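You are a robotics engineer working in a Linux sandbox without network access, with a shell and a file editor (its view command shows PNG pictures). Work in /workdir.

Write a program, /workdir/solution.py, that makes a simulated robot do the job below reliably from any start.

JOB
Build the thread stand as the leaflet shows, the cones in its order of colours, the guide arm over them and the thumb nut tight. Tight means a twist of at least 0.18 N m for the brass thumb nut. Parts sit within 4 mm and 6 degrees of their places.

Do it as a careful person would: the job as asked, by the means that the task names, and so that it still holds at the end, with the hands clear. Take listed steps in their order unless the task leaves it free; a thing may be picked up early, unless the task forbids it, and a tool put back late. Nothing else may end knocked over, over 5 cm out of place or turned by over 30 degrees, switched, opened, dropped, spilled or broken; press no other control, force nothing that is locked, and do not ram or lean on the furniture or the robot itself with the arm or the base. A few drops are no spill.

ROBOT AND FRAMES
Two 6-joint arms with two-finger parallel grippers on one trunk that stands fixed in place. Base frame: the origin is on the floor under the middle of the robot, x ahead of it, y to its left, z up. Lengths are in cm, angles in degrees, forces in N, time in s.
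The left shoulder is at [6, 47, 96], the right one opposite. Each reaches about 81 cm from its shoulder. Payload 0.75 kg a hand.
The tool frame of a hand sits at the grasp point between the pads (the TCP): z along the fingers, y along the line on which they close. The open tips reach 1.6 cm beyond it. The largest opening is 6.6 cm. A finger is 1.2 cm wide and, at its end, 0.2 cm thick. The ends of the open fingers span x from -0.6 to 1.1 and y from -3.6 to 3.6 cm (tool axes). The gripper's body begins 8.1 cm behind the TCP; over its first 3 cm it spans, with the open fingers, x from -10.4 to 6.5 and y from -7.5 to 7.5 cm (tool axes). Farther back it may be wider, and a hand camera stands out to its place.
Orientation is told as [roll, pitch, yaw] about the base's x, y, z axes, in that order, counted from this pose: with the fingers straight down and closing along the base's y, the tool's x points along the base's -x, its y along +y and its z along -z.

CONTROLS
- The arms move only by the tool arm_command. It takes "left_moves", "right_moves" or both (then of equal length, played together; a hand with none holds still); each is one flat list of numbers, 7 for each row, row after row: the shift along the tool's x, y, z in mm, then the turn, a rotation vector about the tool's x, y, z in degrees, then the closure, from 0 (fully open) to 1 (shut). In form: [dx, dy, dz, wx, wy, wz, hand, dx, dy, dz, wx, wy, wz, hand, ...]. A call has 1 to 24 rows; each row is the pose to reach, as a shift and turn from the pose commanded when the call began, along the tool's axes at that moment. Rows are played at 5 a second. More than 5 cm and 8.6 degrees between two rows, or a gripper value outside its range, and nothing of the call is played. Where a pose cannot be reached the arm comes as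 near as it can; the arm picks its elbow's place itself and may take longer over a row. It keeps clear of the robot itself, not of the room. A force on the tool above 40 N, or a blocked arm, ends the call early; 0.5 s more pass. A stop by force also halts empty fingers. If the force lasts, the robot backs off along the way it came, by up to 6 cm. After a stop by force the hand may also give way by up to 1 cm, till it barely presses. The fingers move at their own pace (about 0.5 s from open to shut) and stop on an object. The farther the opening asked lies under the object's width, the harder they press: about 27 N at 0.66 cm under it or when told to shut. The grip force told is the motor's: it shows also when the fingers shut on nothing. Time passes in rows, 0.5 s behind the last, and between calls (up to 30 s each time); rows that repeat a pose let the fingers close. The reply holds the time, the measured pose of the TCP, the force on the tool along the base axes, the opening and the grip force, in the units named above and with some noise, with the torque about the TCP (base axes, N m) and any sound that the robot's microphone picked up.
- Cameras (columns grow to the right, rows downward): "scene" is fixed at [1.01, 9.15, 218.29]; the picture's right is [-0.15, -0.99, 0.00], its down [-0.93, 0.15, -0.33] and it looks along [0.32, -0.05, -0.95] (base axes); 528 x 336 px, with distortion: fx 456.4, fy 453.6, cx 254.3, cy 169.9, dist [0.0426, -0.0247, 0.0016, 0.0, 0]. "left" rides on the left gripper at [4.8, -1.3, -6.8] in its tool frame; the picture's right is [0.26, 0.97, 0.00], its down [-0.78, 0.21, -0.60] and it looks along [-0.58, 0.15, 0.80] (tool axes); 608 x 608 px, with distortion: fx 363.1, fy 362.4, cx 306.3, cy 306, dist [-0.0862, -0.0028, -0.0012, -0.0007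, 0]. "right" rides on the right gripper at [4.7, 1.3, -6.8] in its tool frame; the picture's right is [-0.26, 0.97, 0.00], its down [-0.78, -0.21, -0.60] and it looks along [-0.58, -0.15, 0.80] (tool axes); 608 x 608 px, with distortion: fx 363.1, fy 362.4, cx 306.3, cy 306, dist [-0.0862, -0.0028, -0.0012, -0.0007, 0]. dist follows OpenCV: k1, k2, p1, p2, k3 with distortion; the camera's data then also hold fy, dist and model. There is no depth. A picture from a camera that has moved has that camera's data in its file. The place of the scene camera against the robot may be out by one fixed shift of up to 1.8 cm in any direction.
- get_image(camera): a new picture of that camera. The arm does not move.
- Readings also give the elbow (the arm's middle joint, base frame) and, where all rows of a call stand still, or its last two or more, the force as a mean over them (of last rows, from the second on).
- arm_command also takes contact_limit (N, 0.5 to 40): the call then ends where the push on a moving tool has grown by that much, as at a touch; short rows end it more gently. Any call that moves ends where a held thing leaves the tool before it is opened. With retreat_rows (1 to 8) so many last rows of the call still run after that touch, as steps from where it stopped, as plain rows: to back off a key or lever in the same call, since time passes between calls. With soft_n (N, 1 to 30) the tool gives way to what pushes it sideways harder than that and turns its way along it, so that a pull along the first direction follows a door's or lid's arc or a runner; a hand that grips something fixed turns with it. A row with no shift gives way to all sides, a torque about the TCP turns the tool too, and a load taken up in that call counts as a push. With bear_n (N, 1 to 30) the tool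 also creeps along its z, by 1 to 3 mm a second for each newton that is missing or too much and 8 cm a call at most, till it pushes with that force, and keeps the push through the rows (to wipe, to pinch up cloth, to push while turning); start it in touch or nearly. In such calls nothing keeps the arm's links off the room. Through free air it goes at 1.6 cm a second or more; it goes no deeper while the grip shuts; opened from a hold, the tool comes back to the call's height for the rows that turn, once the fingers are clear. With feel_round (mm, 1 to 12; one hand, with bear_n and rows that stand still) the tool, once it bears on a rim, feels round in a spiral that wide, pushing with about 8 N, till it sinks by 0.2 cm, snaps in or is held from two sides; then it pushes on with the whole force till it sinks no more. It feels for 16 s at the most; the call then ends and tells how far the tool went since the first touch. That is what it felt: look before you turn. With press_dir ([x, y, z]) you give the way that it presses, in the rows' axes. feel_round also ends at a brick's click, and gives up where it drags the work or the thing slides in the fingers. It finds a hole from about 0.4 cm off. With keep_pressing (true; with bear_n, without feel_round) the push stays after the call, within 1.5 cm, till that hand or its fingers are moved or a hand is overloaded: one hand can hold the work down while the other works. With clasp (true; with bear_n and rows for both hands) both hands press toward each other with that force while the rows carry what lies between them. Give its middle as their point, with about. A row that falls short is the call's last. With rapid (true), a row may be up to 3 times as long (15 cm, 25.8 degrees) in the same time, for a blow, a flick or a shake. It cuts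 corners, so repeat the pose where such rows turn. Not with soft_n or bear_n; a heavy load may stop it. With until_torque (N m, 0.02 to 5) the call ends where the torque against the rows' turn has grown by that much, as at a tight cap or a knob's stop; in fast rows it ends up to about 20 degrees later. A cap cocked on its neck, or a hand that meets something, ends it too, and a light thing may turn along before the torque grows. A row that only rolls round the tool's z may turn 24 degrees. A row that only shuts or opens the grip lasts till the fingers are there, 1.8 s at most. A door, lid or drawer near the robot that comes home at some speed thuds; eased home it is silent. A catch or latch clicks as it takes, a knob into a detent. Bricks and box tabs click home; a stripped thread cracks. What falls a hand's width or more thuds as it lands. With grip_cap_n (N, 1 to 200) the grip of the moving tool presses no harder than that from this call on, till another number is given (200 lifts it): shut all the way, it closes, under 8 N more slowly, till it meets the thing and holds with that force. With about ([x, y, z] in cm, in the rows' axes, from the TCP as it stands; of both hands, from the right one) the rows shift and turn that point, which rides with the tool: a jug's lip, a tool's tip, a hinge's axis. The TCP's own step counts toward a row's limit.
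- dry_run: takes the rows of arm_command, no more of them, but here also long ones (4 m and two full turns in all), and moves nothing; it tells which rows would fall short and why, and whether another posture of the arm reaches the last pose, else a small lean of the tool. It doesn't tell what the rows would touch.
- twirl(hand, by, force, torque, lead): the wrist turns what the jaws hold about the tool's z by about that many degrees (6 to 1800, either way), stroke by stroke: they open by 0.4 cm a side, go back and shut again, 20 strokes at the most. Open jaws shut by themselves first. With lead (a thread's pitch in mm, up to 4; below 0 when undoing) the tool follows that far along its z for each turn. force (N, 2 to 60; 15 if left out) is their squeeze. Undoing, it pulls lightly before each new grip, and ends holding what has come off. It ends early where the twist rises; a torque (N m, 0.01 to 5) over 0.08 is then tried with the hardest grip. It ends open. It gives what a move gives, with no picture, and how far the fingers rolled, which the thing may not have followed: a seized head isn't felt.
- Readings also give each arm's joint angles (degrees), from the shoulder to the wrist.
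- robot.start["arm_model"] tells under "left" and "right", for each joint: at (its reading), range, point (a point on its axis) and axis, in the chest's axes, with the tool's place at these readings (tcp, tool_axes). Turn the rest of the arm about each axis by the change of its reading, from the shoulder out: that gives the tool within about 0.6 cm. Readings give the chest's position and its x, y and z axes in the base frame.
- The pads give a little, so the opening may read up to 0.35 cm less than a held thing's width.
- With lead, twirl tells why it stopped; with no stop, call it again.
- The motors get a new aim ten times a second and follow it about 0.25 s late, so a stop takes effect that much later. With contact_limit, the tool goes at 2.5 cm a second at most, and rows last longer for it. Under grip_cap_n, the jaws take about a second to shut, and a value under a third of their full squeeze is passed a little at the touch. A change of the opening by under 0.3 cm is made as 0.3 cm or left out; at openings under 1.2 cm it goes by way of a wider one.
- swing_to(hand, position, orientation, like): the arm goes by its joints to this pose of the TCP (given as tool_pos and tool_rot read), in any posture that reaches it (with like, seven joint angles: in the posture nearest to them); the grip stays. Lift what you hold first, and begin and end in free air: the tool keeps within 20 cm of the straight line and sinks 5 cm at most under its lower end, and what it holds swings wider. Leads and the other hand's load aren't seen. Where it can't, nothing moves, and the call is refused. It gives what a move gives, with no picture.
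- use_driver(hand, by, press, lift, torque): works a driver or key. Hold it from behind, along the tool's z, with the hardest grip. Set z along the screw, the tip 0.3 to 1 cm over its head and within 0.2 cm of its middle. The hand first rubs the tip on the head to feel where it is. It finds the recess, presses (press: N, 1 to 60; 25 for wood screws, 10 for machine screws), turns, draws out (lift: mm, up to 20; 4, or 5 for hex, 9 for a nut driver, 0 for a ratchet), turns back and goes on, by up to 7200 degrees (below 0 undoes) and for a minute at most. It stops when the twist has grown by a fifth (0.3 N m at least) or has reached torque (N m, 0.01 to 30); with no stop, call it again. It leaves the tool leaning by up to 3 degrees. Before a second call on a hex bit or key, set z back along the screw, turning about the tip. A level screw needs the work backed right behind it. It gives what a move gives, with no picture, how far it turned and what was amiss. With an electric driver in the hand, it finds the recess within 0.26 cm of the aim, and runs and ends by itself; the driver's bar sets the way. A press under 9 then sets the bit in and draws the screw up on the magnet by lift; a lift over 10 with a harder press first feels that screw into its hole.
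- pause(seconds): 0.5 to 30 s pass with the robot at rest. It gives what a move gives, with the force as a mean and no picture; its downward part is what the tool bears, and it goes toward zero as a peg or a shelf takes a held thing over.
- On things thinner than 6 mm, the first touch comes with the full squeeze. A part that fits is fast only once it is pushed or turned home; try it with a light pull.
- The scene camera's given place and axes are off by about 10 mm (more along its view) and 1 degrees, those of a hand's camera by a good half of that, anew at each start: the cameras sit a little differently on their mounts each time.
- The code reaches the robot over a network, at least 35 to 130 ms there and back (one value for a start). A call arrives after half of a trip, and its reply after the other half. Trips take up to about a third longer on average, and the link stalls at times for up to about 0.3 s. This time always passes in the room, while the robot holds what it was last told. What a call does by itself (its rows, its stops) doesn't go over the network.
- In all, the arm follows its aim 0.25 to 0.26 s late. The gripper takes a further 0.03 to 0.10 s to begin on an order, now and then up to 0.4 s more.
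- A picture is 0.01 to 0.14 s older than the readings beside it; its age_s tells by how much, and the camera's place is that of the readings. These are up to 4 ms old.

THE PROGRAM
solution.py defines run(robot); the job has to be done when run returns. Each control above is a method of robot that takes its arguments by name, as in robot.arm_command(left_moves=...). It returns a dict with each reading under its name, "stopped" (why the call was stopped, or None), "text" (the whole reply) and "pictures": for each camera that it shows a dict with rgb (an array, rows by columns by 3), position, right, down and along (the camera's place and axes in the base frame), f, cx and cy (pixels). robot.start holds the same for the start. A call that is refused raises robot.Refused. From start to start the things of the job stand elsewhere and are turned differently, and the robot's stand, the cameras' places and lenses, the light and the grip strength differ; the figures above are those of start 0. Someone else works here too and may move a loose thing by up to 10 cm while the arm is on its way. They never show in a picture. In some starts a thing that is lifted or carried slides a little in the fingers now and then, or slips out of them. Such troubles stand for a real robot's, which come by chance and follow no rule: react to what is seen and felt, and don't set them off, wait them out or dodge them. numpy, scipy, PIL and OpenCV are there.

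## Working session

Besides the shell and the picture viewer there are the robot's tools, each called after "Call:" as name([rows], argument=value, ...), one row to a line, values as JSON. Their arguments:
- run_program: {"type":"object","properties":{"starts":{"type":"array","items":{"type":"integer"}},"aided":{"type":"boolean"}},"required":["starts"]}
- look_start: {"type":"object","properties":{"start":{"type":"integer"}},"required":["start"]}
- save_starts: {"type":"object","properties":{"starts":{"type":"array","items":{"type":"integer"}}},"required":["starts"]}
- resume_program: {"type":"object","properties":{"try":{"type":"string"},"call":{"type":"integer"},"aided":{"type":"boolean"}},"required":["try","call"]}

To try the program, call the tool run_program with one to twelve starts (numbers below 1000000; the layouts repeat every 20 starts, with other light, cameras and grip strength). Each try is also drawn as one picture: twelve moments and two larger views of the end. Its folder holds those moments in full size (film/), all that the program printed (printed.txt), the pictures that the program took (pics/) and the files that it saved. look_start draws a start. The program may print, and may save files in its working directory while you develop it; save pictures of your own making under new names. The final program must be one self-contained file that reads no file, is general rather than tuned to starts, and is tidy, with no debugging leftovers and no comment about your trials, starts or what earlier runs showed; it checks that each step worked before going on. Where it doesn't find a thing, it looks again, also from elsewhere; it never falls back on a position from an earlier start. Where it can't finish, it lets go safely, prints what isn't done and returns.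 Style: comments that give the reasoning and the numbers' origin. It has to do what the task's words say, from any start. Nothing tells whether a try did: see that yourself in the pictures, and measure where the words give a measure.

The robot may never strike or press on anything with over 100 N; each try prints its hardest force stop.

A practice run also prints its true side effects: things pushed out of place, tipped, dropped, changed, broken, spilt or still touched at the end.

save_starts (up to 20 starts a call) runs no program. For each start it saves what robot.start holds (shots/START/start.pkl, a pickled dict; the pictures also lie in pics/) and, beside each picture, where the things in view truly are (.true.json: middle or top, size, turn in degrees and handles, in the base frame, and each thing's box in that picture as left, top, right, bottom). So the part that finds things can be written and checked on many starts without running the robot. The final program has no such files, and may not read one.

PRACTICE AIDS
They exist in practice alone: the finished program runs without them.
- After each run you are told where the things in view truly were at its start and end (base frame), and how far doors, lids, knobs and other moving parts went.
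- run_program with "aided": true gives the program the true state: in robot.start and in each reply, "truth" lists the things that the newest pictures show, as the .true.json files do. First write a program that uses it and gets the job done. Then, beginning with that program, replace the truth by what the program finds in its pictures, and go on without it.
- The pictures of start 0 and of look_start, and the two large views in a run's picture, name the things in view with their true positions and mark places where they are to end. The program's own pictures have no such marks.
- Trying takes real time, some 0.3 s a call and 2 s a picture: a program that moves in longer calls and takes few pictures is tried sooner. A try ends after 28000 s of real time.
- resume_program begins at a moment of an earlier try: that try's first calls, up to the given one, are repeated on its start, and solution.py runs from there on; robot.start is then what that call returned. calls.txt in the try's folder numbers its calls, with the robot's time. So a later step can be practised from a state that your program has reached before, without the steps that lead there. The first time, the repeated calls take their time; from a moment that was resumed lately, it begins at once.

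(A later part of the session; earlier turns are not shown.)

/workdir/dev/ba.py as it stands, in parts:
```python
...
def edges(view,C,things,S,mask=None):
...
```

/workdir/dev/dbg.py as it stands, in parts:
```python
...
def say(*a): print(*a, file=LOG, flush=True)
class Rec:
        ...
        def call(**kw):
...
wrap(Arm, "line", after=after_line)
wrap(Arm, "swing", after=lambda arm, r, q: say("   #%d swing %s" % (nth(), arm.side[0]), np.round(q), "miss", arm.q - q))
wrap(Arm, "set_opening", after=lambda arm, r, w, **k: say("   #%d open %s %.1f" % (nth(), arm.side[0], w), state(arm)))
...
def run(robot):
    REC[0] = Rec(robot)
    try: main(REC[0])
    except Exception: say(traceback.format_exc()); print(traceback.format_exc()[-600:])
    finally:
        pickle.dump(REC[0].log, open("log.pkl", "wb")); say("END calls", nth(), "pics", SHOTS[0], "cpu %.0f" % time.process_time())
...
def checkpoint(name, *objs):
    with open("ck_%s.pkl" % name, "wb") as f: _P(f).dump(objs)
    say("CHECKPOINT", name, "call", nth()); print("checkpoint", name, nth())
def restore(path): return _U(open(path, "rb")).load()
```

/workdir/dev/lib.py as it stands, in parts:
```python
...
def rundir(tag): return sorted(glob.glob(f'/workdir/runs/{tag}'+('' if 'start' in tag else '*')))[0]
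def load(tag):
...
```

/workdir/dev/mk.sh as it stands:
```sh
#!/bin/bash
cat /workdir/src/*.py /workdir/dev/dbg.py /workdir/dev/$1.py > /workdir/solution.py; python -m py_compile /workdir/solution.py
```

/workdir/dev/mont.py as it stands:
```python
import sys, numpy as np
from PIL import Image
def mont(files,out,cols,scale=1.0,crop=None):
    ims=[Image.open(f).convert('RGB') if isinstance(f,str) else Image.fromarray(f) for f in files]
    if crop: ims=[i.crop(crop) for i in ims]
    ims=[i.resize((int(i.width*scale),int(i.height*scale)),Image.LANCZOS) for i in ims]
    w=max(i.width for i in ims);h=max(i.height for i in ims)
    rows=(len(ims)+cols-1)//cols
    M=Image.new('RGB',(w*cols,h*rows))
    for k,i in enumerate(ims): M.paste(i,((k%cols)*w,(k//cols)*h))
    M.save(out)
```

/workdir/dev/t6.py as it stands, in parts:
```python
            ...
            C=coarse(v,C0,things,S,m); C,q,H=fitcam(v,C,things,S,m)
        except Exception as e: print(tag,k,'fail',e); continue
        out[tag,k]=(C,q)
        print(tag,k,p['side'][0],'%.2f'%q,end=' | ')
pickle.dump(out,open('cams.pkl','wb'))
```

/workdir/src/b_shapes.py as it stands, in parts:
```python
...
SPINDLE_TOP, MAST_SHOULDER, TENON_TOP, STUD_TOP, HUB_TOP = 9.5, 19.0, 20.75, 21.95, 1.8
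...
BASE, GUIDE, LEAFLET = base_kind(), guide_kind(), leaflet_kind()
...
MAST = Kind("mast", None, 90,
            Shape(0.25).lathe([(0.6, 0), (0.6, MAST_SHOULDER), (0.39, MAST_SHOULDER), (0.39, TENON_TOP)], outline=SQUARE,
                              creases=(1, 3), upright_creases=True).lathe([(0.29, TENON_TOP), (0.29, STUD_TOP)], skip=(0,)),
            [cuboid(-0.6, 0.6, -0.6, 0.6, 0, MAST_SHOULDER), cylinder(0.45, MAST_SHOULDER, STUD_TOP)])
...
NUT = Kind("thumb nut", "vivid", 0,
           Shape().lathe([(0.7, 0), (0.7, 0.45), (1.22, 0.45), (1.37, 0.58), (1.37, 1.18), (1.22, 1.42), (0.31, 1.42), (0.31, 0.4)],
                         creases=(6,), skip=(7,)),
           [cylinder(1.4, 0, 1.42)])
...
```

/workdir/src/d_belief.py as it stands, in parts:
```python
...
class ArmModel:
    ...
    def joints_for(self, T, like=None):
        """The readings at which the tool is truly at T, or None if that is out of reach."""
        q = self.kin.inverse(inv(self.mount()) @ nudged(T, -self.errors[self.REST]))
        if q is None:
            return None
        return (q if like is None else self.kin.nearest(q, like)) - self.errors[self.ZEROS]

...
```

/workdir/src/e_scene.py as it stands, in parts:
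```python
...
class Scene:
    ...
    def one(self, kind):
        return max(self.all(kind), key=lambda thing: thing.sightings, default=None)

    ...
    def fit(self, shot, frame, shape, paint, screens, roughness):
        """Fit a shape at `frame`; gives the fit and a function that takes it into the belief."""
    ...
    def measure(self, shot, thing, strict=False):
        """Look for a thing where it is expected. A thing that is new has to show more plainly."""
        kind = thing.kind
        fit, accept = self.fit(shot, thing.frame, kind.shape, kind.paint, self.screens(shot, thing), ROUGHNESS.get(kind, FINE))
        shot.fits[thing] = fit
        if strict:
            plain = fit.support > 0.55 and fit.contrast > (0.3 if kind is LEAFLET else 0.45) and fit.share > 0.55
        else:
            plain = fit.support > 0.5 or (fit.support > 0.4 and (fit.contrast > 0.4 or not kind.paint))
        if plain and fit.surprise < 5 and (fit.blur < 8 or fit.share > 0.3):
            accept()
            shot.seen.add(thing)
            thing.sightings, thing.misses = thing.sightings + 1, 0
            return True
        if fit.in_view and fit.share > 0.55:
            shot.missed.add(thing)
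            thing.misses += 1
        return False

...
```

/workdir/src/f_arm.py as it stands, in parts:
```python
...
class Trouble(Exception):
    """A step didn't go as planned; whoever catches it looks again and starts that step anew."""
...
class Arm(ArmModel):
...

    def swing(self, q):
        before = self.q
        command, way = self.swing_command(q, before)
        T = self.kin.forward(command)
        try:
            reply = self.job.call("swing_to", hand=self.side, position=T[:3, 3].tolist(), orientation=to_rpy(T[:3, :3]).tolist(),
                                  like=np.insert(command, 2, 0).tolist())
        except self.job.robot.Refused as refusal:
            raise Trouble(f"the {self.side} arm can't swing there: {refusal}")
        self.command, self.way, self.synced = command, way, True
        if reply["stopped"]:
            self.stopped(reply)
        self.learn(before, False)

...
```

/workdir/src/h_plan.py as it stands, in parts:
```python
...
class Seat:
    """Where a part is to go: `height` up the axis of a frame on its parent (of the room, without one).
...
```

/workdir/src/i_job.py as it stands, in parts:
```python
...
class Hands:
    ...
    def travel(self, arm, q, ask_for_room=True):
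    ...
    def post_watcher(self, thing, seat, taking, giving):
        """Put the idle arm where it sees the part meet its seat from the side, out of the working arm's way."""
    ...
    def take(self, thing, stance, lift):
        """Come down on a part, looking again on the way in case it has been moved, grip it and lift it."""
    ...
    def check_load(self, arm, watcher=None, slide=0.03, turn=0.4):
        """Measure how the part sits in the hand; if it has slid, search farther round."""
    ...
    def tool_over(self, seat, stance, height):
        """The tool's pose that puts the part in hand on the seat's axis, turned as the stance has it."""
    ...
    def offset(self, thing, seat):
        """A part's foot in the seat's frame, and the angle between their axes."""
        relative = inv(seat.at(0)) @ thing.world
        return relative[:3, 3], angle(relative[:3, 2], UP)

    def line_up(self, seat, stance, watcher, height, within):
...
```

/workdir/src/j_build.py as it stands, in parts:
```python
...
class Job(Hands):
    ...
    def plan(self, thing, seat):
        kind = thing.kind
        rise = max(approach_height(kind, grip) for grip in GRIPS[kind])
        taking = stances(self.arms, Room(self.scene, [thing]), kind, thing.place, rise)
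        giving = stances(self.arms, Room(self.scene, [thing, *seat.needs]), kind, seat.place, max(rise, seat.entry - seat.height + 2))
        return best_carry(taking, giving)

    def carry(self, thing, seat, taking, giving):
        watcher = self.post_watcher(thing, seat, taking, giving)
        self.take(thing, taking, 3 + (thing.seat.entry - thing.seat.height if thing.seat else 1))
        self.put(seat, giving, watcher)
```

```bash
cd /workdir; cut -c1-170 runs/008_start9/dbg.txt | sed -n '30,$p' | grep -v '^    o[0-9]* [lr] $' | grep -v '^  File\|^    [~a-z]*[ .(]' | head -120; ls runs/008_start9 | tr '\n' ' '; cat dev/pv.py
```

```text
   #30 swing r [ 55. -19. 140. -47.  39.  81.] miss [ 0.04  0.21 -0.16  0.08  0.36 -0.1 ]
   #30 open r 6.6 t44 F[0.4, -0.2, 4.6] M[-0.1, 0.02, -0.17] w6.60 g0
CHECKPOINT survey call 32
   #33 swing l [ 49.  31. 113.   9. -18.  -3.] miss [-0.03  0.07  0.16 -0.15 -0.07  0.15]
   #33 open l 6.6 t50 F[-5.1, 5.3, 3.7] M[0.12, 0.21, -0.02] w6.60 g0
TAKE #33 mast20 [ 50.14 -34.     0.59] right tilt 43 heading -0 grip [ 0.   0.  17.6] cost 1.4 cpu 17
   #34 swing r [ 24.  -2. 114. -33.  33.  49.] miss [ 0.17  0.04  0.03  0.12  0.11 -0.28]
   #35 open r 2.7 t53 F[-4.0, -0.7, -0.5] M[-0.13, 0.11, -0.14] w2.70 g0
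   #37 line r z24.8 miss [0.06 0.07 0.09] [-0.05  0.06 -0.05] t55 F[0.5, -0.2, 3.6] M[-0.12, 0.17, -0.11] w2.70 g0
   #39 line r z19.2 miss [-0.01 -0.    0.06] [-0.01 -0.19 -0.21] t57 F[0.4, -0.4, 3.1] M[-0.12, 0.06, -0.14] w2.70 g0
   #41 open r 0.0 t59 F[-0.5, -0.7, 6.0] M[0.12, 0.07, 0.05] w1.10 g33
   #42 line r z25.1 miss [ 0.17 -0.11  0.19] [-0.09 -0.3  -0.34] t61 F[1.6, 1.0, -5.8] M[0.09, -0.13, 0.09] w1.10 g33
    o17 r +mast20 0.69/0.00/6/1.5
   held [0.3  0.04 0.9 ] pitch 43.6 roll 0.1 sd [0.16 0.06 0.15]
PUT #43 [50.27  0.5   1.  ] heading 91 cost 1.3 watcher True
   #44 swing r [31. 23. 59. -1. 70. -0.] miss [ 0.22  0.09  0.13 -0.24 -0.01  0.21]
   #45 swing r [ 37.  47.  40.  36.  70. -57.] miss [ 0.03  0.19 -0.12  0.04  0.3   0.01]
    o18 r +mast20 0.67/0.00/5/0.8
    o19 l +mast20 0.68/0.00/3/2.5
   held [0.26 0.05 0.92] pitch 42.9 roll 0.3 sd [0.05 0.06 0.06]
   #48 line r z24.1 miss [0.16 0.19 0.13] [ 0.39 -0.04 -0.36] t68 F[14.1, 9.8, 0.3] M[-0.09, 0.18, 0.12] w1.10 g33
   #49 line r z24.1 miss [0.15 0.1  0.2 ] [ 0.19 -0.4   0.39] t69 F[-11.7, -6.9, -3.3] M[0.0, -0.17, -0.06] w1.10 g33
   #50 line r z24.1 miss [0.2  0.04 0.15] [-0.02 -0.39 -0.05] t70 F[-9.9, -6.5, -2.3] M[-0.03, -0.15, -0.07] w1.10 g33
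    o20 r +mast20 0.66/0.00/3/0.7
    o21 l +mast20 0.68/0.00/2/1.9
   held [0.27 0.06 0.92] pitch 42.9 roll 0.2 sd [0.05 0.05 0.05]
   offset [-0.13  0.05  5.4 ] lean 0.4 yaw 0.2 entry 5.20 height 1.00
   #53 line r z24.1 miss [0.07 0.21 0.33] [0.41 0.   0.12] t72 F[14.9, 11.0, 0.1] M[-0.02, 0.17, 0.12] w1.10 g33
   #54 line r z24.1 miss [0.07 0.04 0.16] [ 0.08 -0.19  0.45] t73 F[-13.4, -8.5, -2.9] M[0.0, -0.2, -0.08] w1.10 g33
   #55 line r z24.1 miss [-0.05 -0.03  0.08] [-0.02 -0.04 -0.05] t74 F[-9.7, -7.0, -2.1] M[0.08, -0.02, -0.02] w1.10 g33
    o22 r +mast20 0.64/0.00/3/1.2
    o23 l +mast20 0.68/0.00/2/1.4
   held [0.26 0.06 0.91] pitch 42.9 roll 0.2 sd [0.05 0.06 0.05]
   offset [0.18 0.13 5.53] lean 0.2 yaw 0.1 entry 5.20 height 1.00
   #58 line r z24.1 miss [-0.17  0.15  0.13] [0.26 0.02 0.17] t77 F[5.8, 5.0, -2.7] M[0.11, -0.08, -0.06] w1.10 g33
   #59 line r z24.1 miss [-0.04  0.05  0.12] [ 0.2   0.1  -0.16] t78 F[12.6, 8.6, -0.9] M[-0.09, -0.02, 0.04] w1.10 g33
   #60 line r z24.1 miss [-0.03  0.02  0.13] [ 0.11  0.17 -0.38] t79 F[14.6, 11.0, 1.3] M[-0.03, -0.05, -0.02] w1.10 g33
    o24 r +mast20 0.64/0.00/3/0.6
    o25 l +mast20 0.68/0.00/2/1.6
   held [0.28 0.06 0.92] pitch 42.9 roll 0.2 sd [0.05 0.05 0.05]
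   offset [0.13 0.12 5.43] lean 0.3 yaw 0.4 entry 5.20 height 1.00
   #63 line r z24.1 miss [0.21 0.16 0.17] [ 0.2  -0.44 -0.15] t81 F[-1.1, -0.5, -5.2] M[0.15, -0.13, -0.09] w1.10 g32
   #64 line r z24.1 miss [0.17 0.14 0.12] [ 0.2  -0.21 -0.04] t82 F[14.6, 10.6, 1.2] M[-0.04, 0.21, 0.1] w1.10 g33
   #65 line r z24.1 miss [0.18 0.03 0.03] [ 0.14 -0.14 -0.01] t83 F[-9.5, -8.4, -1.8] M[-0.06, 0.19, 0.13] w1.10 g33
    o26 r +mast20 0.64/0.00/3/0.5
    o27 l +mast20 0.67/0.00/2/1.2
   held [0.29 0.05 0.91] pitch 42.9 roll 0.1 sd [0.05 0.05 0.05]
   offset [-0.06  0.09  5.56] lean 0.0 yaw 0.0 entry 5.20 height 1.00
   #68 line r z24.1 miss [ 0.16 -0.08 -0.09] [-0.14 -0.06  0.01] t85 F[15.5, 11.2, 0.9] M[-0.07, 0.18, 0.11] w1.10 g34
   #69 line r z24.1 miss [-0.21  0.05 -0.13] [-0.    0.37  0.3 ] t86 F[-14.0, -9.2, -3.5] M[0.13, -0.08, -0.09] w1.10 g33
   #70 line r z24.1 miss [-0.19 -0.08 -0.21] [-0.27  0.36  0.18] t87 F[-1.9, -1.5, 0.0] M[-0.08, 0.03, 0.03] w1.10 g33
    o28 r +mast20 0.66/0.00/3/0.8
    o29 l +mast20 0.66/0.00/2/1.2
   held [0.3  0.05 0.89] pitch 42.9 roll 0.2 sd [0.05 0.05 0.05]
   offset [0.32 0.16 5.8 ] lean 0.6 yaw -0.2 entry 5.20 height 1.00
   #73 line r z22.8 miss [-0.34 -0.2  -0.76] [-0.57  0.38  0.53] t90 F[-0.3, 0.2, 6.6] M[-0.16, -0.03, -0.07] w1.10 g33
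    o30 r +mast20 0.68/0.00/5/1.3
    o31 l +mast20 0.68/0.00/2/1.4
   held [0.33 0.05 0.86] pitch 43.6 roll -0.1 sd [0.05 0.06 0.05]
   offset [0.37 0.08 5.02] lean 0.2 yaw -0.8 entry 5.20 height 1.00
   #76 line r z24.6 miss [-0.51 -0.1  -0.14] [-0.15  0.58  0.49] t93 F[2.8, 2.7, -2.7] M[0.02, -0.1, -0.07] w1.10 g33
   #77 line r z24.1 miss [-0.24 -0.03 -0.27] [-0.05  0.28  0.15] t94 F[14.1, 9.5, 1.5] M[-0.16, 0.12, 0.1] w1.10 g33
   #78 line r z24.1 miss [-0.17  0.05 -0.05] [0.04 0.13 0.19] t95 F[11.6, 9.3, -0.3] M[-0.06, -0.08, -0.03] w1.10 g33
   #79 line r z24.1 miss [ 0.04  0.1  -0.03] [ 0.19 -0.07 -0.08] t96 F[4.4, 3.2, -3.9] M[0.08, -0.21, -0.1] w1.10 g33
    o32 r +mast20 0.66/0.00/3/0.6
    o33 l +mast20 0.68/0.00/2/1.7
   held [0.35 0.05 0.86] pitch 43.6 roll -0.1 sd [0.05 0.06 0.05]
   offset [0.11 0.   5.6 ] lean 0.1 yaw 0.1 entry 5.20 height 1.00
   #82 line r z24.1 miss [ 0.05  0.02 -0.09] [ 0.12  0.05 -0.28] t98 F[9.7, 6.7, -0.9] M[0.0, -0.11, -0.07] w1.10 g33
   #83 line r z24.1 miss [ 0.06  0.04 -0.11] [ 0.13  0.04 -0.29] t99 F[7.2, 6.0, -0.8] M[0.02, -0.16, -0.13] w1.10 g33
   #84 line r z24.1 miss [ 0.06  0.05 -0.13] [ 0.13  0.04 -0.29] t100 F[6.8, 6.0, -1.5] M[0.0, -0.14, -0.09] w1.10 g33
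    o34 r +mast20 0.66/0.00/3/0.6
    o35 l +mast20 0.67/0.00/2/1.3
   held [0.36 0.04 0.86] pitch 43.7 roll -0.1 sd [0.05 0.06 0.05]
   offset [0.06 0.04 5.7 ] lean 0.2 yaw 0.2 entry 5.20 height 1.00
   #87 line r z24.1 miss [ 0.03  0.12 -0.15] [ 0.18  0.03 -0.22] t102 F[7.0, 5.0, -1.1] M[0.05, -0.17, -0.12] w1.10 g33
   #88 line r z24.1 miss [ 0.1   0.14 -0.06] [ 0.19 -0.06 -0.28] t103 F[9.6, 8.9, 0.8] M[-0.11, 0.01, 0.04] w1.10 g33
   #89 line r z24.1 miss [ 0.1   0.15 -0.07] [ 0.2  -0.06 -0.27] t104 F[11.4, 8.7, 0.9] M[-0.14, 0.11, 0.1] w1.10 g33
    o36 r +mast20 0.64/0.00/3/0.5
    o37 l +mast20 0.67/0.00/2/1.5
   held [0.37 0.04 0.85] pitch 43.7 roll -0.0 sd [0.04 0.06 0.05]
   offset [ 0.02 -0.03  5.64] lean 0.1 yaw 0.4 entry 5.20 height 1.00
   #92 line r z22.8 miss [0.1  0.21 0.04] [ 0.21 -0.17  0.05] t107 F[13.4, 10.0, 0.8] M[-0.07, 0.08, 0.12] w1.10 g33
    o38 r +mast20 0.67/0.00/5/0.8
    o39 l +mast20 0.67/0.00/2/0.8
   held [0.35 0.04 0.84] pitch 43.6 roll 0.0 sd [0.05 0.06 0.05]
   offset [ 0.05 -0.07  4.25] lean 0.0 yaw -0.2 entry 5.20 height 1.00
   #95 line r z19.3 miss [0.09 0.21 0.  ] [ 0.2  -0.19  0.32] t110 F[3.0, 1.5, 5.5] M[-0.31, 0.13, 0.15] w1.10 g33
    o40 r +mast20 0.65/0.00/5/0.5
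    o41 l +mast20 0.65/0.00/2/2.4
   held [0.3  0.05 0.88] pitch 43.6 roll 0.1 sd [0.05 0.06 0.05]
   #98 open r 2.7 t113 F[-0.1, -0.2, 2.6] M[-0.07, 0.0, 0.03] w2.72 g0
   #99 line r z27.0 miss [ 0.02 -0.09  0.52] [-0.14 -0.39  0.04] t115 F[-8.3, -6.5, -3.4] M[0.15, -0.08, -0.1] w2.72 g0
    o43 l +mast20 0.68/0.00/2/3.5
   offset [-0.01  0.02  0.94] lean 0.2 yaw -0.9 entry 5.20 height 1.00
CHECKPOINT mast call 102
   #103 swing l [ 36.  32.  79.  27.  38. -40.] miss [ 0.04  0.09  0.28 -0.01 -0.31 -0.03]
   #104 swing l [ 23.  42.  52.  54.  80. -87.] miss [ 0.04  0.04  0.15 -0.07 -0.12  0.09]
   #104 open l 6.6 t121 F[-14.8, 5.3, -2.4] M[0.08, -0.12, 0.17] w6.60 g0
TAKE #104 guid16 [ 35.43 -24.85  -0.  ] right tilt 43 heading 175 grip [0.  0.  1.2] cost 2.9 cpu 33
   #105 swing r [ 37.  52.  21.  33.  82. -47.] miss [-0.07  0.13 -1.32  0.15  0.14  0.07]
   #106 swing r [  26.   38.   86.   19.   94. -151.] miss [ 0.01 -0.1   0.36 -0.03 -0.18  0.07]
   #107 swing r [  26.   43.   86.   19.   90. -152.] miss [-0.02 -0.21 -0.67 -0.09  0.33  0.13]
   #108 open r 3.9 t127 F[-5.4, -2.0, 2.6] M[-0.05, 0.18, 0.02] w3.92 g0
TROUBLE in take 109 Trouble the guide arm isn't where it was
Traceback (most recent call last):
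<run_path>.Trouble: the guide arm isn't where it was

END calls 109 pics 44 cpu 34
calls.txt ck_mast.pkl ck_survey.pkl dbg.txt film film.png log.pkl o001.jpg o002.jpg o003.jpg o004.jpg o005.jpg o006.jpg o007.jpg o008.jpg o009.jpg o010.jpg o011.jpg o012.jpg o013.jpg o014.jpg o015.jpg o016.jpg o017.jpg o018.jpg o019.jpg o020.jpg o021.jpg o022.jpg o023.jpg o024.jpg o025.jpg o026.jpg o027.jpg o028.jpg o029.jpg o030.jpg o031.jpg o032.jpg o033.jpg o034.jpg o035.jpg o036.jpg o037.jpg o038.jpg o039.jpg o040.jpg o041.jpg o042.jpg o043.jpg o044.jpg pics printed.txt solution.py import sys, numpy as np, glob, os
from PIL import Image, ImageDraw
from mont import mont
# usage: pv.py run cols scale name[r][:crop] ...   (r = turn upright first; g = brighten)
if os.path.exists('/workdir/v/a.png'): os.remove('/workdir/v/a.png')
run=sorted(glob.glob(f'/workdir/runs/{sys.argv[1]}*'))[0]; cols=int(sys.argv[2]); sc=float(sys.argv[3]); ims=[]
for n in sys.argv[4:]:
    crop=None
    if ':' in n: n,c=n.split(':'); crop=[int(x) for x in c.split(',')]
    r='r' in n; g='g' in n; n=n.rstrip('rg')
    f=sorted(glob.glob(f'{run}/pics/{int(n):03d}_*.png'))[0]
    im=Image.open(f).convert('RGB')
    if g: im=im.point(lambda v:255*(v/255)**.5)
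    if r: im=im.rotate(180)
    if crop: im=im.crop(crop)
    im=im.resize((int(im.width*sc),int(im.height*sc)),Image.LANCZOS)
    ImageDraw.Draw(im).text((3,3),f.split('/')[-1],fill=(255,255,0))
    ims.append(np.array(im))
mont(ims,'/workdir/v/a.png',cols)
```

```bash
cd /workdir/dev; cat > ov.py <<'E'
import sys,glob,cv2,numpy as np,os
from mont import mont
# usage: ov.py run cols scale N[:x0,y0,x1,y1] ...   overlays of a run
if os.path.exists('/workdir/v/a.png'): os.remove('/workdir/v/a.png')
run=sorted(glob.glob(f'/workdir/runs/{sys.argv[1]}*'))[0]; cols=int(sys.argv[2]); sc=float(sys.argv[3]); ims=[]
for n in sys.argv[4:]:
    crop=None
    if ':' in n: n,c=n.split(':'); crop=[int(x) for x in c.split(',')]
    im=cv2.imread(f'{run}/o{int(n):03d}.jpg')[...,::-1]
    if crop: im=im[crop[1]:crop[3],crop[0]:crop[2]]
    im=cv2.resize(np.ascontiguousarray(im),None,fx=sc,fy=sc,interpolation=cv2.INTER_AREA if sc<1 else cv2.INTER_CUBIC)
    cv2.putText(im,n,(3,14),0,.5,(255,255,0),1); ims.append(im)
mont(ims,'/workdir/v/a.png',cols)
E
python ov.py 008 2 0.9 44 37 36 43; grep -n "o44" ../runs/008_start9/dbg.txt
```

```text
139:    o44 r 
```

View /workdir/v/a.png

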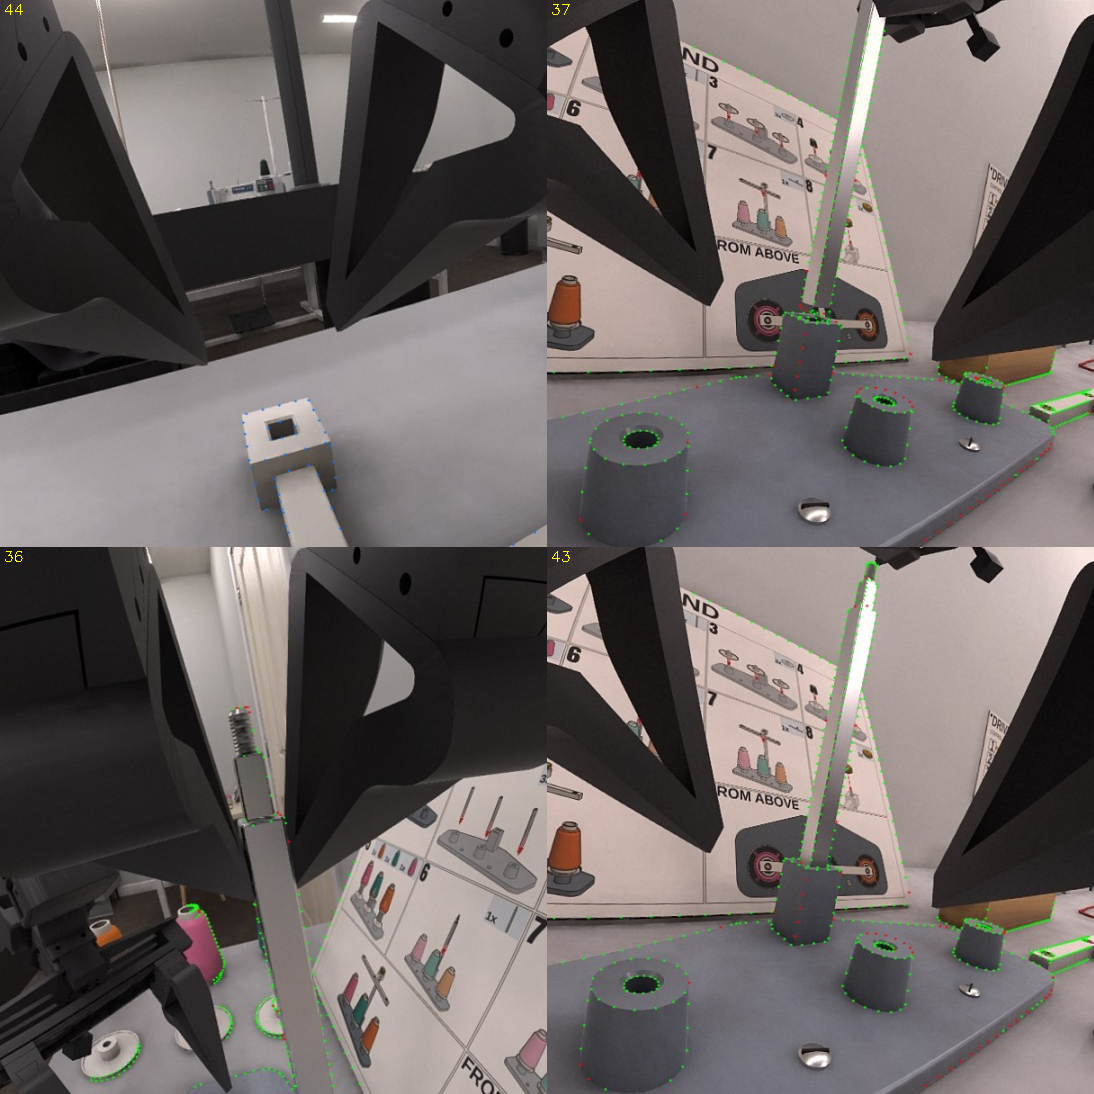

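```bash
cd /workdir; python - <<'E'
p='src/e_scene.py'; s=open(p).read()
s=s.replace('''        if plain and fit.surprise < 5 and (fit.blur < 8 or fit.share > 0.3):''','''        # A wide search finds a few edges anywhere; it has to rest on a good part of the thing, or on a close view.
        if plain and fit.surprise < 5 and (fit.blur < 8 or fit.share > 0.3 or fit.edges.weight.sum() > 35):''')
open(p,'w').write(s)
E
cat > dev/m3.py <<'E'
def main(robot):
    job, = restore("/workdir/runs/008_start9/ck_mast.pkl"); sc = job.scene; base = sc.one(BASE); mast = sc.one(MAST)
    job.call("pause", seconds=0.5)
    guide = sc.one(GUIDE); seat = Seat(mast, np.eye(4), MAST_SHOULDER, STUD_TOP)
    c, a, b = job.plan(guide, seat); job.carry(guide, seat, a, b); job.offset(guide, seat)
    job.call("pause", seconds=0.5); checkpoint("guide", job)
    nut = sc.one(NUT); seat = Seat(mast, np.eye(4), MAST_SHOULDER + HUB_TOP, STUD_TOP, [guide])
    c, a, b = job.plan(nut, seat)
    watcher = job.post_watcher(nut, seat, a, b); job.take(nut, a, 4); arm = a.arm
    job.travel(arm, arm.joints_for(job.tool_over(seat, b, seat.entry + 2)))
    job.check_load(arm, watcher, 0.08, 1)
    job.line_up(seat, b, watcher, seat.entry + 0.45, 0.06)
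    job.call("pause", seconds=0.5); checkpoint("nut", job, seat, b, watcher)
E
cd dev; ./mk.sh m3
```

```text
(no output)
```

Call:
resume_program(try="008_start9", call=102, aided=true)

```text
start 9: the program ran to its end; ended at 142 s after 22 calls; force stops 0; side effects: stand arm is still touched; picture: runs/009_start9/film.png
truly, at the start (base frame, cm): spindle middle [50.0, -20.0, 79.3], turned -90.0 degrees; cone dish middle [32.4, 20.4, 74.8], turned -57.0 degrees; tapered sleeve middle [36.9, 10.9, 75.6], turned 67.0 degrees; overlock cone middle [42.1, 30.5, 79.0], turned -79.0 degrees; spindle middle [50.0, -24.5, 79.3], turned -90.0 degrees; cone dish middle [42.2, 21.3, 74.8], turned -19.0 degrees; tapered sleeve middle [32.1, -2.9, 75.6], turned -77.0 degrees; overlock cone middle [52.7, 32.5, 79.0], turned 60.0 degrees; spindle middle [50.0, -29.0, 79.3], turned -90.0 degrees; cone dish middle [50.9, 20.5, 74.8], turned -90.0 degrees; tapered sleeve middle [36.0, -10.1, 75.6], turned 17.0 degrees; overlock cone middle [30.5, 31.8, 79.0], turned -91.0 degrees; square mast middle [50.0, -34.5, 85.6], turned -90.0 degrees; thread guide arm middle [38.2, -25.5, 74.9], turned 84.0 degrees; brass thumb nut middle [29.6, 8.5, 74.7], turned -142.0 degrees; thread stand leaflet middle [64.7, 4.0, 87.3], turned -90.0 degrees
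truly, at the end (base frame, cm): spindle middle [50.0, -20.0, 79.3], turned -90.0 degrees; cone dish middle [32.4, 20.4, 74.8], turned -57.0 degrees; tapered sleeve middle [36.9, 10.9, 75.6], turned 67.0 degrees; overlock cone middle [42.1, 30.5, 79.0], turned -79.0 degrees; cone dish middle [42.2, 21.3, 74.8], turned -19.0 degrees; tapered sleeve middle [32.1, -2.9, 75.6], turned -77.0 degrees; overlock cone middle [52.7, 32.5, 79.0], turned 60.0 degrees; cone dish middle [50.9, 20.5, 74.8], turned -90.0 degrees; tapered sleeve middle [36.0, -10.1, 75.6], turned 17.0 degrees; overlock cone middle [30.5, 31.8, 79.0], turned -91.0 degrees; square mast middle [50.5, 0.0, 86.0], turned 0.0 degrees; thread guide arm middle [38.2, -25.3, 87.7], turned 83.0 degrees; brass thumb nut middle [29.6, 8.5, 74.7], turned -142.0 degrees; thread stand leaflet middle [64.7, 4.0, 87.3], turned -90.0 degrees
truly, parts that move: light switch rocker turns from -7 (shut) to 7 (open) degrees: 7 at the start, 7 to 7 on the way, 7 at the end
 stance, seat.entry + 2)))
    ~~~~~~~~~~~^^^^^^^^^^^^^^^^^^^^^^^^^^^^^^^^^^^^^^^^^^^^^^^^^^^^^^^^^^^^^^^^^^^
  File "solution.py", line 1669, in g
    try: r = f(self, *a, **k)
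             ~^^^^^^^^^^^^^^^
  File "solution.py", line 1422, in travel
    arm.swing(waypoint)
    ~~~~~~~~~^^^^^^^^^^
  File "solution.py", line 1669, in g
    try: r = f(self, *a, **k)
             ~^^^^^^^^^^^^^^^
  File "solution.py", line 1104, in swing
    raise Trouble(f"the {self.side} arm can't swing there: {refusal}")
<run_path>.Trouble: the right arm can't swing there: it found no way there; nothing moved
```

```bash
cd /workdir; cut -c1-200 runs/009_start9/dbg.txt | grep -v '^    o[0-9]* [lr] $' | grep -v '^  File\|^    [~a-z]*[ .(]' | head -120; cd dev; python - <<'E'
from lib import *
log=pickle.load(open(rundir('009')+'/log.pkl','rb'))
for n,kw,r in log:
    if n=='swing_to': print(np.round(kw['position'],1),np.round(kw['like']),r.get('refused') or np.round(r[kw['hand']+'_joint angles']))
E
```

```text
   #2 swing l [ 36.  32.  79.  27.  38. -40.] miss [-0.01 -0.12  0.53  0.21 -0.42 -0.02]
   #3 swing l [ 23.  42.  52.  54.  80. -87.] miss [ 0.06 -0.09  0.4  -0.16 -0.44 -0.04]
   #3 open l 6.6 t122 F[-14.7, 5.7, -2.5] M[0.01, -0.16, 0.18] w6.60 g0
TAKE #3 guid16 [ 35.43 -24.85  -0.  ] right tilt 43 heading 175 grip [0.  0.  1.2] cost 2.9 cpu 1
   #4 swing r [ 37.  52.  21.  33.  82. -47.] miss [-0.03 -0.44  0.01  0.19 -0.32 -0.24]
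   #5 swing r [  26.   38.   86.   19.   94. -151.] miss [ 0.15 -0.06  0.43 -0.11 -0.25  0.32]
   #6 swing r [  26.   43.   86.   19.   90. -152.] miss [ 0.04 -0.36 -0.58  0.02  0.25  0.14]
   #7 open r 3.9 t128 F[-6.9, -3.0, 3.3] M[-0.12, 0.13, 0.07] w3.92 g0
   #9 line r z4.1 miss [ 0.16  0.25 -0.03] [ 0.29 -0.37 -0.05] t130 F[0.2, 0.5, 2.7] M[-0.01, 0.19, 0.0] w3.92 g0
   #11 line r z2.2 miss [-0.51 -0.16 -0.24] [-0.17  0.23 -0.13] t131 F[-6.8, -3.4, 3.7] M[-0.09, 0.19, 0.05] w3.92 g0
   #12 line r z2.2 miss [ 0.12  0.07 -0.  ] [ 0.14 -0.16  0.03] t132 F[8.6, 3.6, -4.7] M[-0.09, 0.15, 0.11] w3.92 g0
   #14 line r z2.2 miss [-0.49 -0.18 -0.14] [-0.26  0.79 -0.08] t134 F[-7.0, -2.8, 2.5] M[0.05, -0.15, -0.13] w3.92 g0
   #15 line r z2.2 miss [0.15 0.08 0.  ] [-0.03 -0.37 -0.17] t135 F[-2.4, -0.5, 2.2] M[0.01, -0.2, 0.01] w3.92 g0
   #16 line r z2.2 miss [-0.29 -0.16  0.  ] [0.02 0.22 0.21] t136 F[-2.8, -1.2, 2.2] M[-0.01, 0.17, 0.04] w3.92 g0
   #17 line r z2.2 miss [0.13 0.05 0.07] [ 0.24 -0.23  0.23] t137 F[8.4, 3.7, -4.8] M[-0.08, 0.17, 0.06] w3.92 g0
   #18 open r 0.0 t138 F[8.1, 4.7, -0.2] M[-0.07, 0.21, 0.0] w2.28 g33
   #19 line r z6.1 miss [0.12 0.07 0.07] [0.18 0.03 0.15] t140 F[3.6, 2.7, -5.9] M[0.04, -0.19, -0.05] w2.28 g33
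    o4 r +guid16 0.62/0.12/13/1.1
   held [0.39 0.02 0.81] pitch 42.6 roll 0.0 sd [0.03 0.03 0.04]
PUT #20 [50.37  0.49 19.94] heading -0 cost 1.4 watcher True
   #21 swing r [  26.   34.   85.   20.  100. -148.] miss [-0.25  0.12 -0.06  0.12 -0.31 -0.18]
REFUSED swing_to it found no way there; nothing moved
TROUBLE in swing 22 Trouble the right arm can't swing there: it found no way there; nothing moved
Traceback (most recent call last):
Refused: it found no way there; nothing moved

During handling of the above exception, another exception occurred:

Traceback (most recent call last):
<run_path>.Trouble: the right arm can't swing there: it found no way there; nothing moved

END calls 22 pics 4 cpu 4
[51.6  7.3 92.2] [ 36.  32.   0.  78.  27.  38. -40.] [ 36.  32.   0.  80.  27.  37. -40.]
[ 52.4  10.  101.6] [ 23.  42.   0.  51.  54.  80. -87.] [ 23.  42.   0.  52.  54.  80. -87.]
[ 50.6  -0.4 105.6] [ 37.  51.   0.  19.  33.  82. -47.] [ 37.  51.   0.  21.  34.  81. -47.]
[ 35.9 -25.5  85.7] [  26.   36.    0.   87.   19.   95. -151.] [  26.   38.    0.   86.   19.   94. -150.]
[ 36.5 -25.1  80.7] [  26.   43.    0.   85.   19.   90. -153.] [  26.   43.    0.   86.   19.   90. -152.]
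[ 36.  -24.9  90.7] [  26.   31.    0.   84.   20.  100. -148.] [  26.   34.    0.   85.   20.  100. -148.]
[ 47.6  -2.8 106.1] [ 58.  36.   0.  47. -38.  74.  66.] it found no way there; nothing moved
```

```bash
cd /workdir; python - <<'E'
p='src/f_arm.py'; s=open(p).read()
s=s.replace('''    def swing(self, q):
        before = self.q
''','''    def swing(self, q, splits=3):
        """Go by the joints. A swing that the robot refuses as a whole is asked for in halves."""
        before = self.q
''')
s=s.replace('''            raise Trouble(f"the {self.side} arm can't swing there: {refusal}")
''','''            if not splits:
                raise Trouble(f"the {self.side} arm can't swing there: {refusal}")
            self.swing((before + q) / 2, splits - 1)
            return self.swing(q, splits - 1)
''')
open(p,'w').write(s)
p='dev/dbg.py'; s=open(p).read()
s=s.replace('after=lambda arm, r, q: say("   #%d swing','after=lambda arm, r, q, *a: say("   #%d swing')
s=s.replace('''    except Exception: say(traceback.format_exc()); print(traceback.format_exc()[-600:])''','''    except Exception as e:
        tb = " < ".join("%s:%d" % (f.name, f.lineno) for f in traceback.extract_tb(e.__traceback__)[::-1] if f.name != "g")
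        say("CRASH", repr(e), tb); print("CRASH", repr(e), tb)''')
open(p,'w').write(s)
E
cd dev; ./mk.sh m3
```

```text
(no output)
```

Call:
resume_program(try="008_start9", call=102, aided=true)

```text
start 9: the program ran to its end; ended at 208 s after 83 calls; force stops 0; side effects: stand nut is still touched; picture: runs/010_start9/film.png
truly, at the start (base frame, cm): spindle middle [50.0, -20.0, 79.3], turned -90.0 degrees; cone dish middle [32.4, 20.4, 74.8], turned -57.0 degrees; tapered sleeve middle [36.9, 10.9, 75.6], turned 67.0 degrees; overlock cone middle [42.1, 30.5, 79.0], turned -79.0 degrees; spindle middle [50.0, -24.5, 79.3], turned -90.0 degrees; cone dish middle [42.2, 21.3, 74.8], turned -19.0 degrees; tapered sleeve middle [32.1, -2.9, 75.6], turned -77.0 degrees; overlock cone middle [52.7, 32.5, 79.0], turned 60.0 degrees; spindle middle [50.0, -29.0, 79.3], turned -90.0 degrees; cone dish middle [50.9, 20.5, 74.8], turned -90.0 degrees; tapered sleeve middle [36.0, -10.1, 75.6], turned 17.0 degrees; overlock cone middle [30.5, 31.8, 79.0], turned -91.0 degrees; square mast middle [50.0, -34.5, 85.6], turned -90.0 degrees; thread guide arm middle [38.2, -25.5, 74.9], turned 84.0 degrees; brass thumb nut middle [29.6, 8.5, 74.7], turned -142.0 degrees; thread stand leaflet middle [64.7, 4.0, 87.3], turned -90.0 degrees
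truly, at the end (base frame, cm): spindle middle [50.0, -20.0, 79.3], turned -90.0 degrees; cone dish middle [32.4, 20.4, 74.8], turned -57.0 degrees; tapered sleeve middle [36.9, 10.9, 75.6], turned 67.0 degrees; overlock cone middle [42.1, 30.5, 79.0], turned -79.0 degrees; spindle middle [50.0, -24.5, 79.3], turned -90.0 degrees; cone dish middle [42.2, 21.3, 74.8], turned -19.0 degrees; tapered sleeve middle [32.1, -2.9, 75.6], turned -77.0 degrees; overlock cone middle [52.7, 32.5, 79.0], turned 60.0 degrees; spindle middle [50.0, -29.0, 79.3], turned -90.0 degrees; cone dish middle [50.9, 20.5, 74.8], turned -90.0 degrees; tapered sleeve middle [36.0, -10.1, 75.6], turned 17.0 degrees; overlock cone middle [30.5, 31.8, 79.0], turned -91.0 degrees; square mast middle [50.4, 0.0, 86.0], turned 0.0 degrees; thread guide arm middle [47.5, -0.1, 94.8], turned -90.0 degrees; brass thumb nut middle [50.5, 0.0, 98.2], turned -162.0 degrees; thread stand leaflet middle [64.7, 4.0, 87.3], turned -90.0 degrees
checkpoint guide 60
checkpoint nut 83
```

```bash
cd /workdir; cut -c1-200 runs/010_start9/dbg.txt | grep -v '^    o[0-9]* [lr] $' | sed -n '18,$p' | head -150
```

```text
PUT #18 [50.37  0.48 19.94] heading -0 cost 1.4 watcher True
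   #19 swing r [  26.   34.   84.   20.  101. -148.] miss [ 0.07  0.03 -0.02  0.01 -0.48  0.06]
REFUSED swing_to it found no way there; nothing moved
   #21 swing r [ 42.  35.  66.  -9.  87. -41.] miss [ 0.04 -0.23  0.41 -0.16 -0.65  0.23]
   #22 swing r [ 58.  36.  48. -38.  74.  66.] miss [-0.03 -0.31  0.63  0.07 -0.78  0.25]
   #22 swing r [ 58.  36.  48. -38.  74.  66.] miss [-0.03 -0.31  0.63  0.07 -0.78  0.25]
   #23 swing r [ 57.  50.  31. -37.  76.  63.] miss [ 0.13 -0.11  0.23  0.15 -0.11 -0.04]
    o5 r +guid16 0.66/-0.61/10/0.2
    o6 l +guid16 0.68/-0.04/3/0.8
   held [0.45 0.02 0.8 ] pitch 43.3 roll -0.2 sd [0.03 0.03 0.04]
   #26 line r z25.4 miss [0.01 0.13 0.24] [0.11 0.03 0.25] t148 F[10.9, 16.2, 1.4] M[-0.13, 0.12, -0.12] w2.28 g33
   #27 line r z25.4 miss [0.03 0.05 0.17] [ 0.14  0.02 -0.  ] t150 F[-8.3, -14.7, -3.4] M[0.03, -0.12, 0.01] w2.28 g33
   #28 line r z25.4 miss [-0.04 -0.1  -0.01] [ 0.05  0.05 -0.11] t151 F[-9.2, -14.4, -2.6] M[0.13, -0.2, 0.08] w2.28 g34
    o7 r +guid16 0.66/-0.57/5/0.1
    o8 l +guid16 0.65/0.03/2/1.1
   held [0.45 0.02 0.8 ] pitch 43.3 roll -0.2 sd [0.03 0.03 0.04]
   offset [-0.04  0.11 22.41] lean 0.0 yaw 0.7 entry 21.95 height 19.00
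   #31 line r z25.4 miss [-0.1  -0.03 -0.04] [-0.03  0.28 -0.29] t153 F[-9.2, -14.9, -3.3] M[0.11, -0.03, 0.14] w2.28 g33
   #32 line r z25.4 miss [ 0.04 -0.02  0.03] [0.06 0.16 0.09] t154 F[-8.5, -13.1, -3.7] M[0.11, -0.07, 0.17] w2.28 g33
    o9 r +guid16 0.66/-0.56/5/0.2
    o10 l +guid16 0.64/0.04/2/0.5
   held [0.45 0.02 0.8 ] pitch 43.3 roll -0.2 sd [0.03 0.03 0.04]
   offset [-0.13  0.06 22.36] lean 0.1 yaw 0.3 entry 21.95 height 19.00
   #35 line r z25.4 miss [ 0.04 -0.1  -0.07] [-0.14  0.16 -0.28] t156 F[-7.8, -13.9, -3.2] M[0.11, -0.07, 0.1] w2.28 g33
   #36 line r z25.4 miss [ 0.04 -0.1  -0.07] [-0.15  0.16 -0.22] t157 F[-5.7, -7.8, -1.8] M[0.12, -0.08, 0.07] w2.28 g33
   #37 line r z25.4 miss [ 0.02 -0.1  -0.06] [-0.15  0.16 -0.21] t158 F[-4.1, -6.8, -1.3] M[0.09, -0.04, 0.08] w2.28 g33
    o11 r +guid16 0.64/-0.59/5/0.3
    o12 l +guid16 0.66/0.04/1/0.7
   held [0.45 0.02 0.8 ] pitch 43.3 roll -0.2 sd [0.03 0.03 0.04]
   offset [-0.11  0.1  22.43] lean 0.1 yaw 0.5 entry 21.95 height 19.00
   #40 line r z25.4 miss [ 0.03 -0.02 -0.14] [-0.08  0.1  -0.14] t160 F[-8.7, -14.0, -3.7] M[0.13, -0.14, 0.11] w2.28 g33
   #41 line r z25.4 miss [-0.01 -0.09 -0.14] [-0.2   0.12 -0.03] t161 F[-8.8, -13.8, -3.9] M[0.12, -0.13, 0.09] w2.28 g33
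   #42 line r z25.4 miss [ 0.01 -0.04 -0.35] [-0.08  0.01 -0.12] t162 F[0.0, 2.2, -2.0] M[0.12, -0.14, 0.1] w2.28 g33
    o13 r +guid16 0.65/-0.61/5/0.2
    o14 l +guid16 0.66/-0.04/1/0.6
   held [0.45 0.01 0.8 ] pitch 43.2 roll -0.2 sd [0.03 0.03 0.04]
   offset [-0.08  0.05 22.74] lean 0.1 yaw 0.5 entry 21.95 height 19.00
   #45 line r z25.4 miss [-0.13 -0.11  0.19] [-0.    0.35 -0.4 ] t164 F[-6.5, -10.3, -2.2] M[0.02, -0.07, 0.0] w2.28 g33
   #46 line r z25.4 miss [-0.06  0.01  0.27] [ 0.14  0.12 -0.04] t165 F[-3.9, -7.9, -1.8] M[0.11, -0.1, 0.15] w2.28 g33
   #47 line r z25.4 miss [-0.06 -0.    0.29] [0.03 0.11 0.04] t166 F[-0.9, -0.9, -0.3] M[0.07, -0.15, 0.07] w2.28 g33
    o15 r +guid16 0.64/-0.56/5/0.2
    o16 l +guid16 0.68/0.05/2/0.7
   held [0.45 0.02 0.8 ] pitch 43.3 roll -0.2 sd [0.03 0.03 0.04]
   offset [ 0.02  0.02 22.09] lean 0.1 yaw 0.3 entry 21.95 height 19.00
   #50 line r z24.0 miss [-0.04  0.04  0.32] [ 0.07 -0.21  0.21] t169 F[10.1, 16.9, 1.9] M[-0.12, 0.12, -0.09] w2.28 g33
    o17 r +guid16 0.65/-0.29/11/0.2
    o18 l +guid16 0.71/0.10/2/0.5
   held [0.44 0.01 0.81] pitch 43.2 roll -0.2 sd [0.03 0.03 0.04]
   offset [-0.02 -0.05 20.72] lean 0.3 yaw 0.2 entry 21.95 height 19.00
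   #53 line r z21.8 miss [-0.08  0.02 -0.29] [-0.16  0.17  0.  ] t171 F[8.2, 12.4, 0.6] M[-0.11, 0.11, -0.12] w2.28 g33
    o19 r +guid16 0.63/-0.35/11/0.1
    o20 l +guid16 0.72/0.11/2/1.1
   held [0.44 0.01 0.8 ] pitch 43.2 roll -0.3 sd [0.03 0.03 0.04]
   #56 open r 3.9 t174 F[7.8, 12.9, 0.5] M[-0.14, -0.02, -0.05] w3.88 g0
   #57 line r z27.1 miss [-0.04 -0.09 -0.01] [-0.09  0.22 -0.17] t176 F[-7.4, -12.0, -3.4] M[0.08, -0.18, 0.09] w3.88 g0
    o21 r +guid16 0.58/-0.09/8/4.6
    o22 l +guid16 0.69/0.23/2/4.4
   offset [-0.15 -0.08 19.13] lean 2.4 yaw 3.9 entry 21.95 height 19.00
CHECKPOINT guide call 60
   #61 swing r [ 39. -29. 114.  -1.  96.  18.] miss [ 0.33  0.21 -0.48 -0.13  0.15  0.33]
   #62 swing l [ 31.  17.  93.  57.  41. -77.] miss [-0.1  -0.08  0.01  0.5   0.15 -0.33]
   #62 open l 6.6 t184 F[10.7, -5.3, 0.1] M[0.08, 0.09, -0.21] w6.60 g0
TAKE #62 thum10 [29.39  8.8  -0.  ] right tilt 28 heading 67 grip [0.  0.  1.1] cost 0.4 cpu 15
   #63 swing r [67. 44. 77. -1. 31.  4.] miss [-0.1  -0.08 -0.23  0.42  0.66 -0.33]
   #64 open r 4.2 t188 F[1.8, 5.7, 0.2] M[-0.19, 0.1, -0.03] w4.28 g0
   #66 line r z3.8 miss [ 0.02 -0.04 -0.14] [ 0.06  0.11 -0.38] t190 F[0.7, 0.4, 2.4] M[-0.18, 0.08, 0.04] w4.28 g0
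   #68 line r z2.1 miss [ 0.02  0.03 -0.08] [ 0.14  0.09 -0.27] t192 F[-0.2, -1.1, 3.2] M[-0.18, 0.1, 0.01] w4.28 g0
   #70 open r 0.0 t194 F[-1.5, -5.2, 5.1] M[0.17, -0.09, 0.01] w2.68 g33
   #71 line r z6.2 miss [0.07 0.03 0.35] [ 0.17 -0.25  0.17] t196 F[0.9, 2.1, -5.8] M[0.14, -0.11, -0.01] w2.68 g32
    o26 r +thum10 0.73/0.94/5/0.7
   held [0.43 0.02 0.97] pitch 28.0 roll -0.3 sd [0.04 0.03 0.07]
   #73 swing r [67. 33. 66. -1. 54.  4.] miss [ 0.06  0.21  0.16  0.28 -0.2  -0.15]
   #74 swing r [47. 15. 53. -2. 84.  4.] miss [ 0.15  0.19  0.02  0.1   0.04 -0.13]
   #75 swing r [47. 48. 28. -2. 76.  4.] miss [ 0.08  0.11 -0.21  0.11  0.13  0.06]
    o27 r +thum10 0.69/0.99/4/0.3
    o28 l +thum10 0.71/0.91/2/1.2
   held [0.39 0.02 1.03] pitch 27.9 roll -0.4 sd [0.04 0.03 0.05]
   #78 line r z25.5 miss [ 0.04 -0.05  0.32] [ 0.1  -0.14 -0.18] t204 F[13.7, 14.7, 2.7] M[-0.12, 0.18, 0.02] w2.68 g33
   #79 line r z25.5 miss [0.07 0.03 0.12] [ 0.14 -0.17 -0.18] t204 F[-0.2, 0.0, -4.8] M[0.11, -0.11, -0.01] w2.68 g33
   #80 line r z25.5 miss [ 0.02  0.04 -0.04] [ 0.04 -0.06  0.14] t205 F[0.5, 0.9, -3.7] M[-0.08, 0.08, 0.04] w2.68 g32
    o29 r +thum10 0.72/1.00/2/0.8
    o30 l +thum10 0.68/0.94/1/1.0
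   held [0.4  0.02 1.03] pitch 27.9 roll -0.4 sd [0.03 0.03 0.04]
   offset [ 0.03  0.02 22.45] lean 0.0 yaw 0.0 entry 21.95 height 20.80
CHECKPOINT nut call 83
END calls 83 pics 30 cpu 20
```

```bash
cd /workdir/dev; python ov.py 010 2 0.85 29 30 21 22
```

```text
(no output)
```

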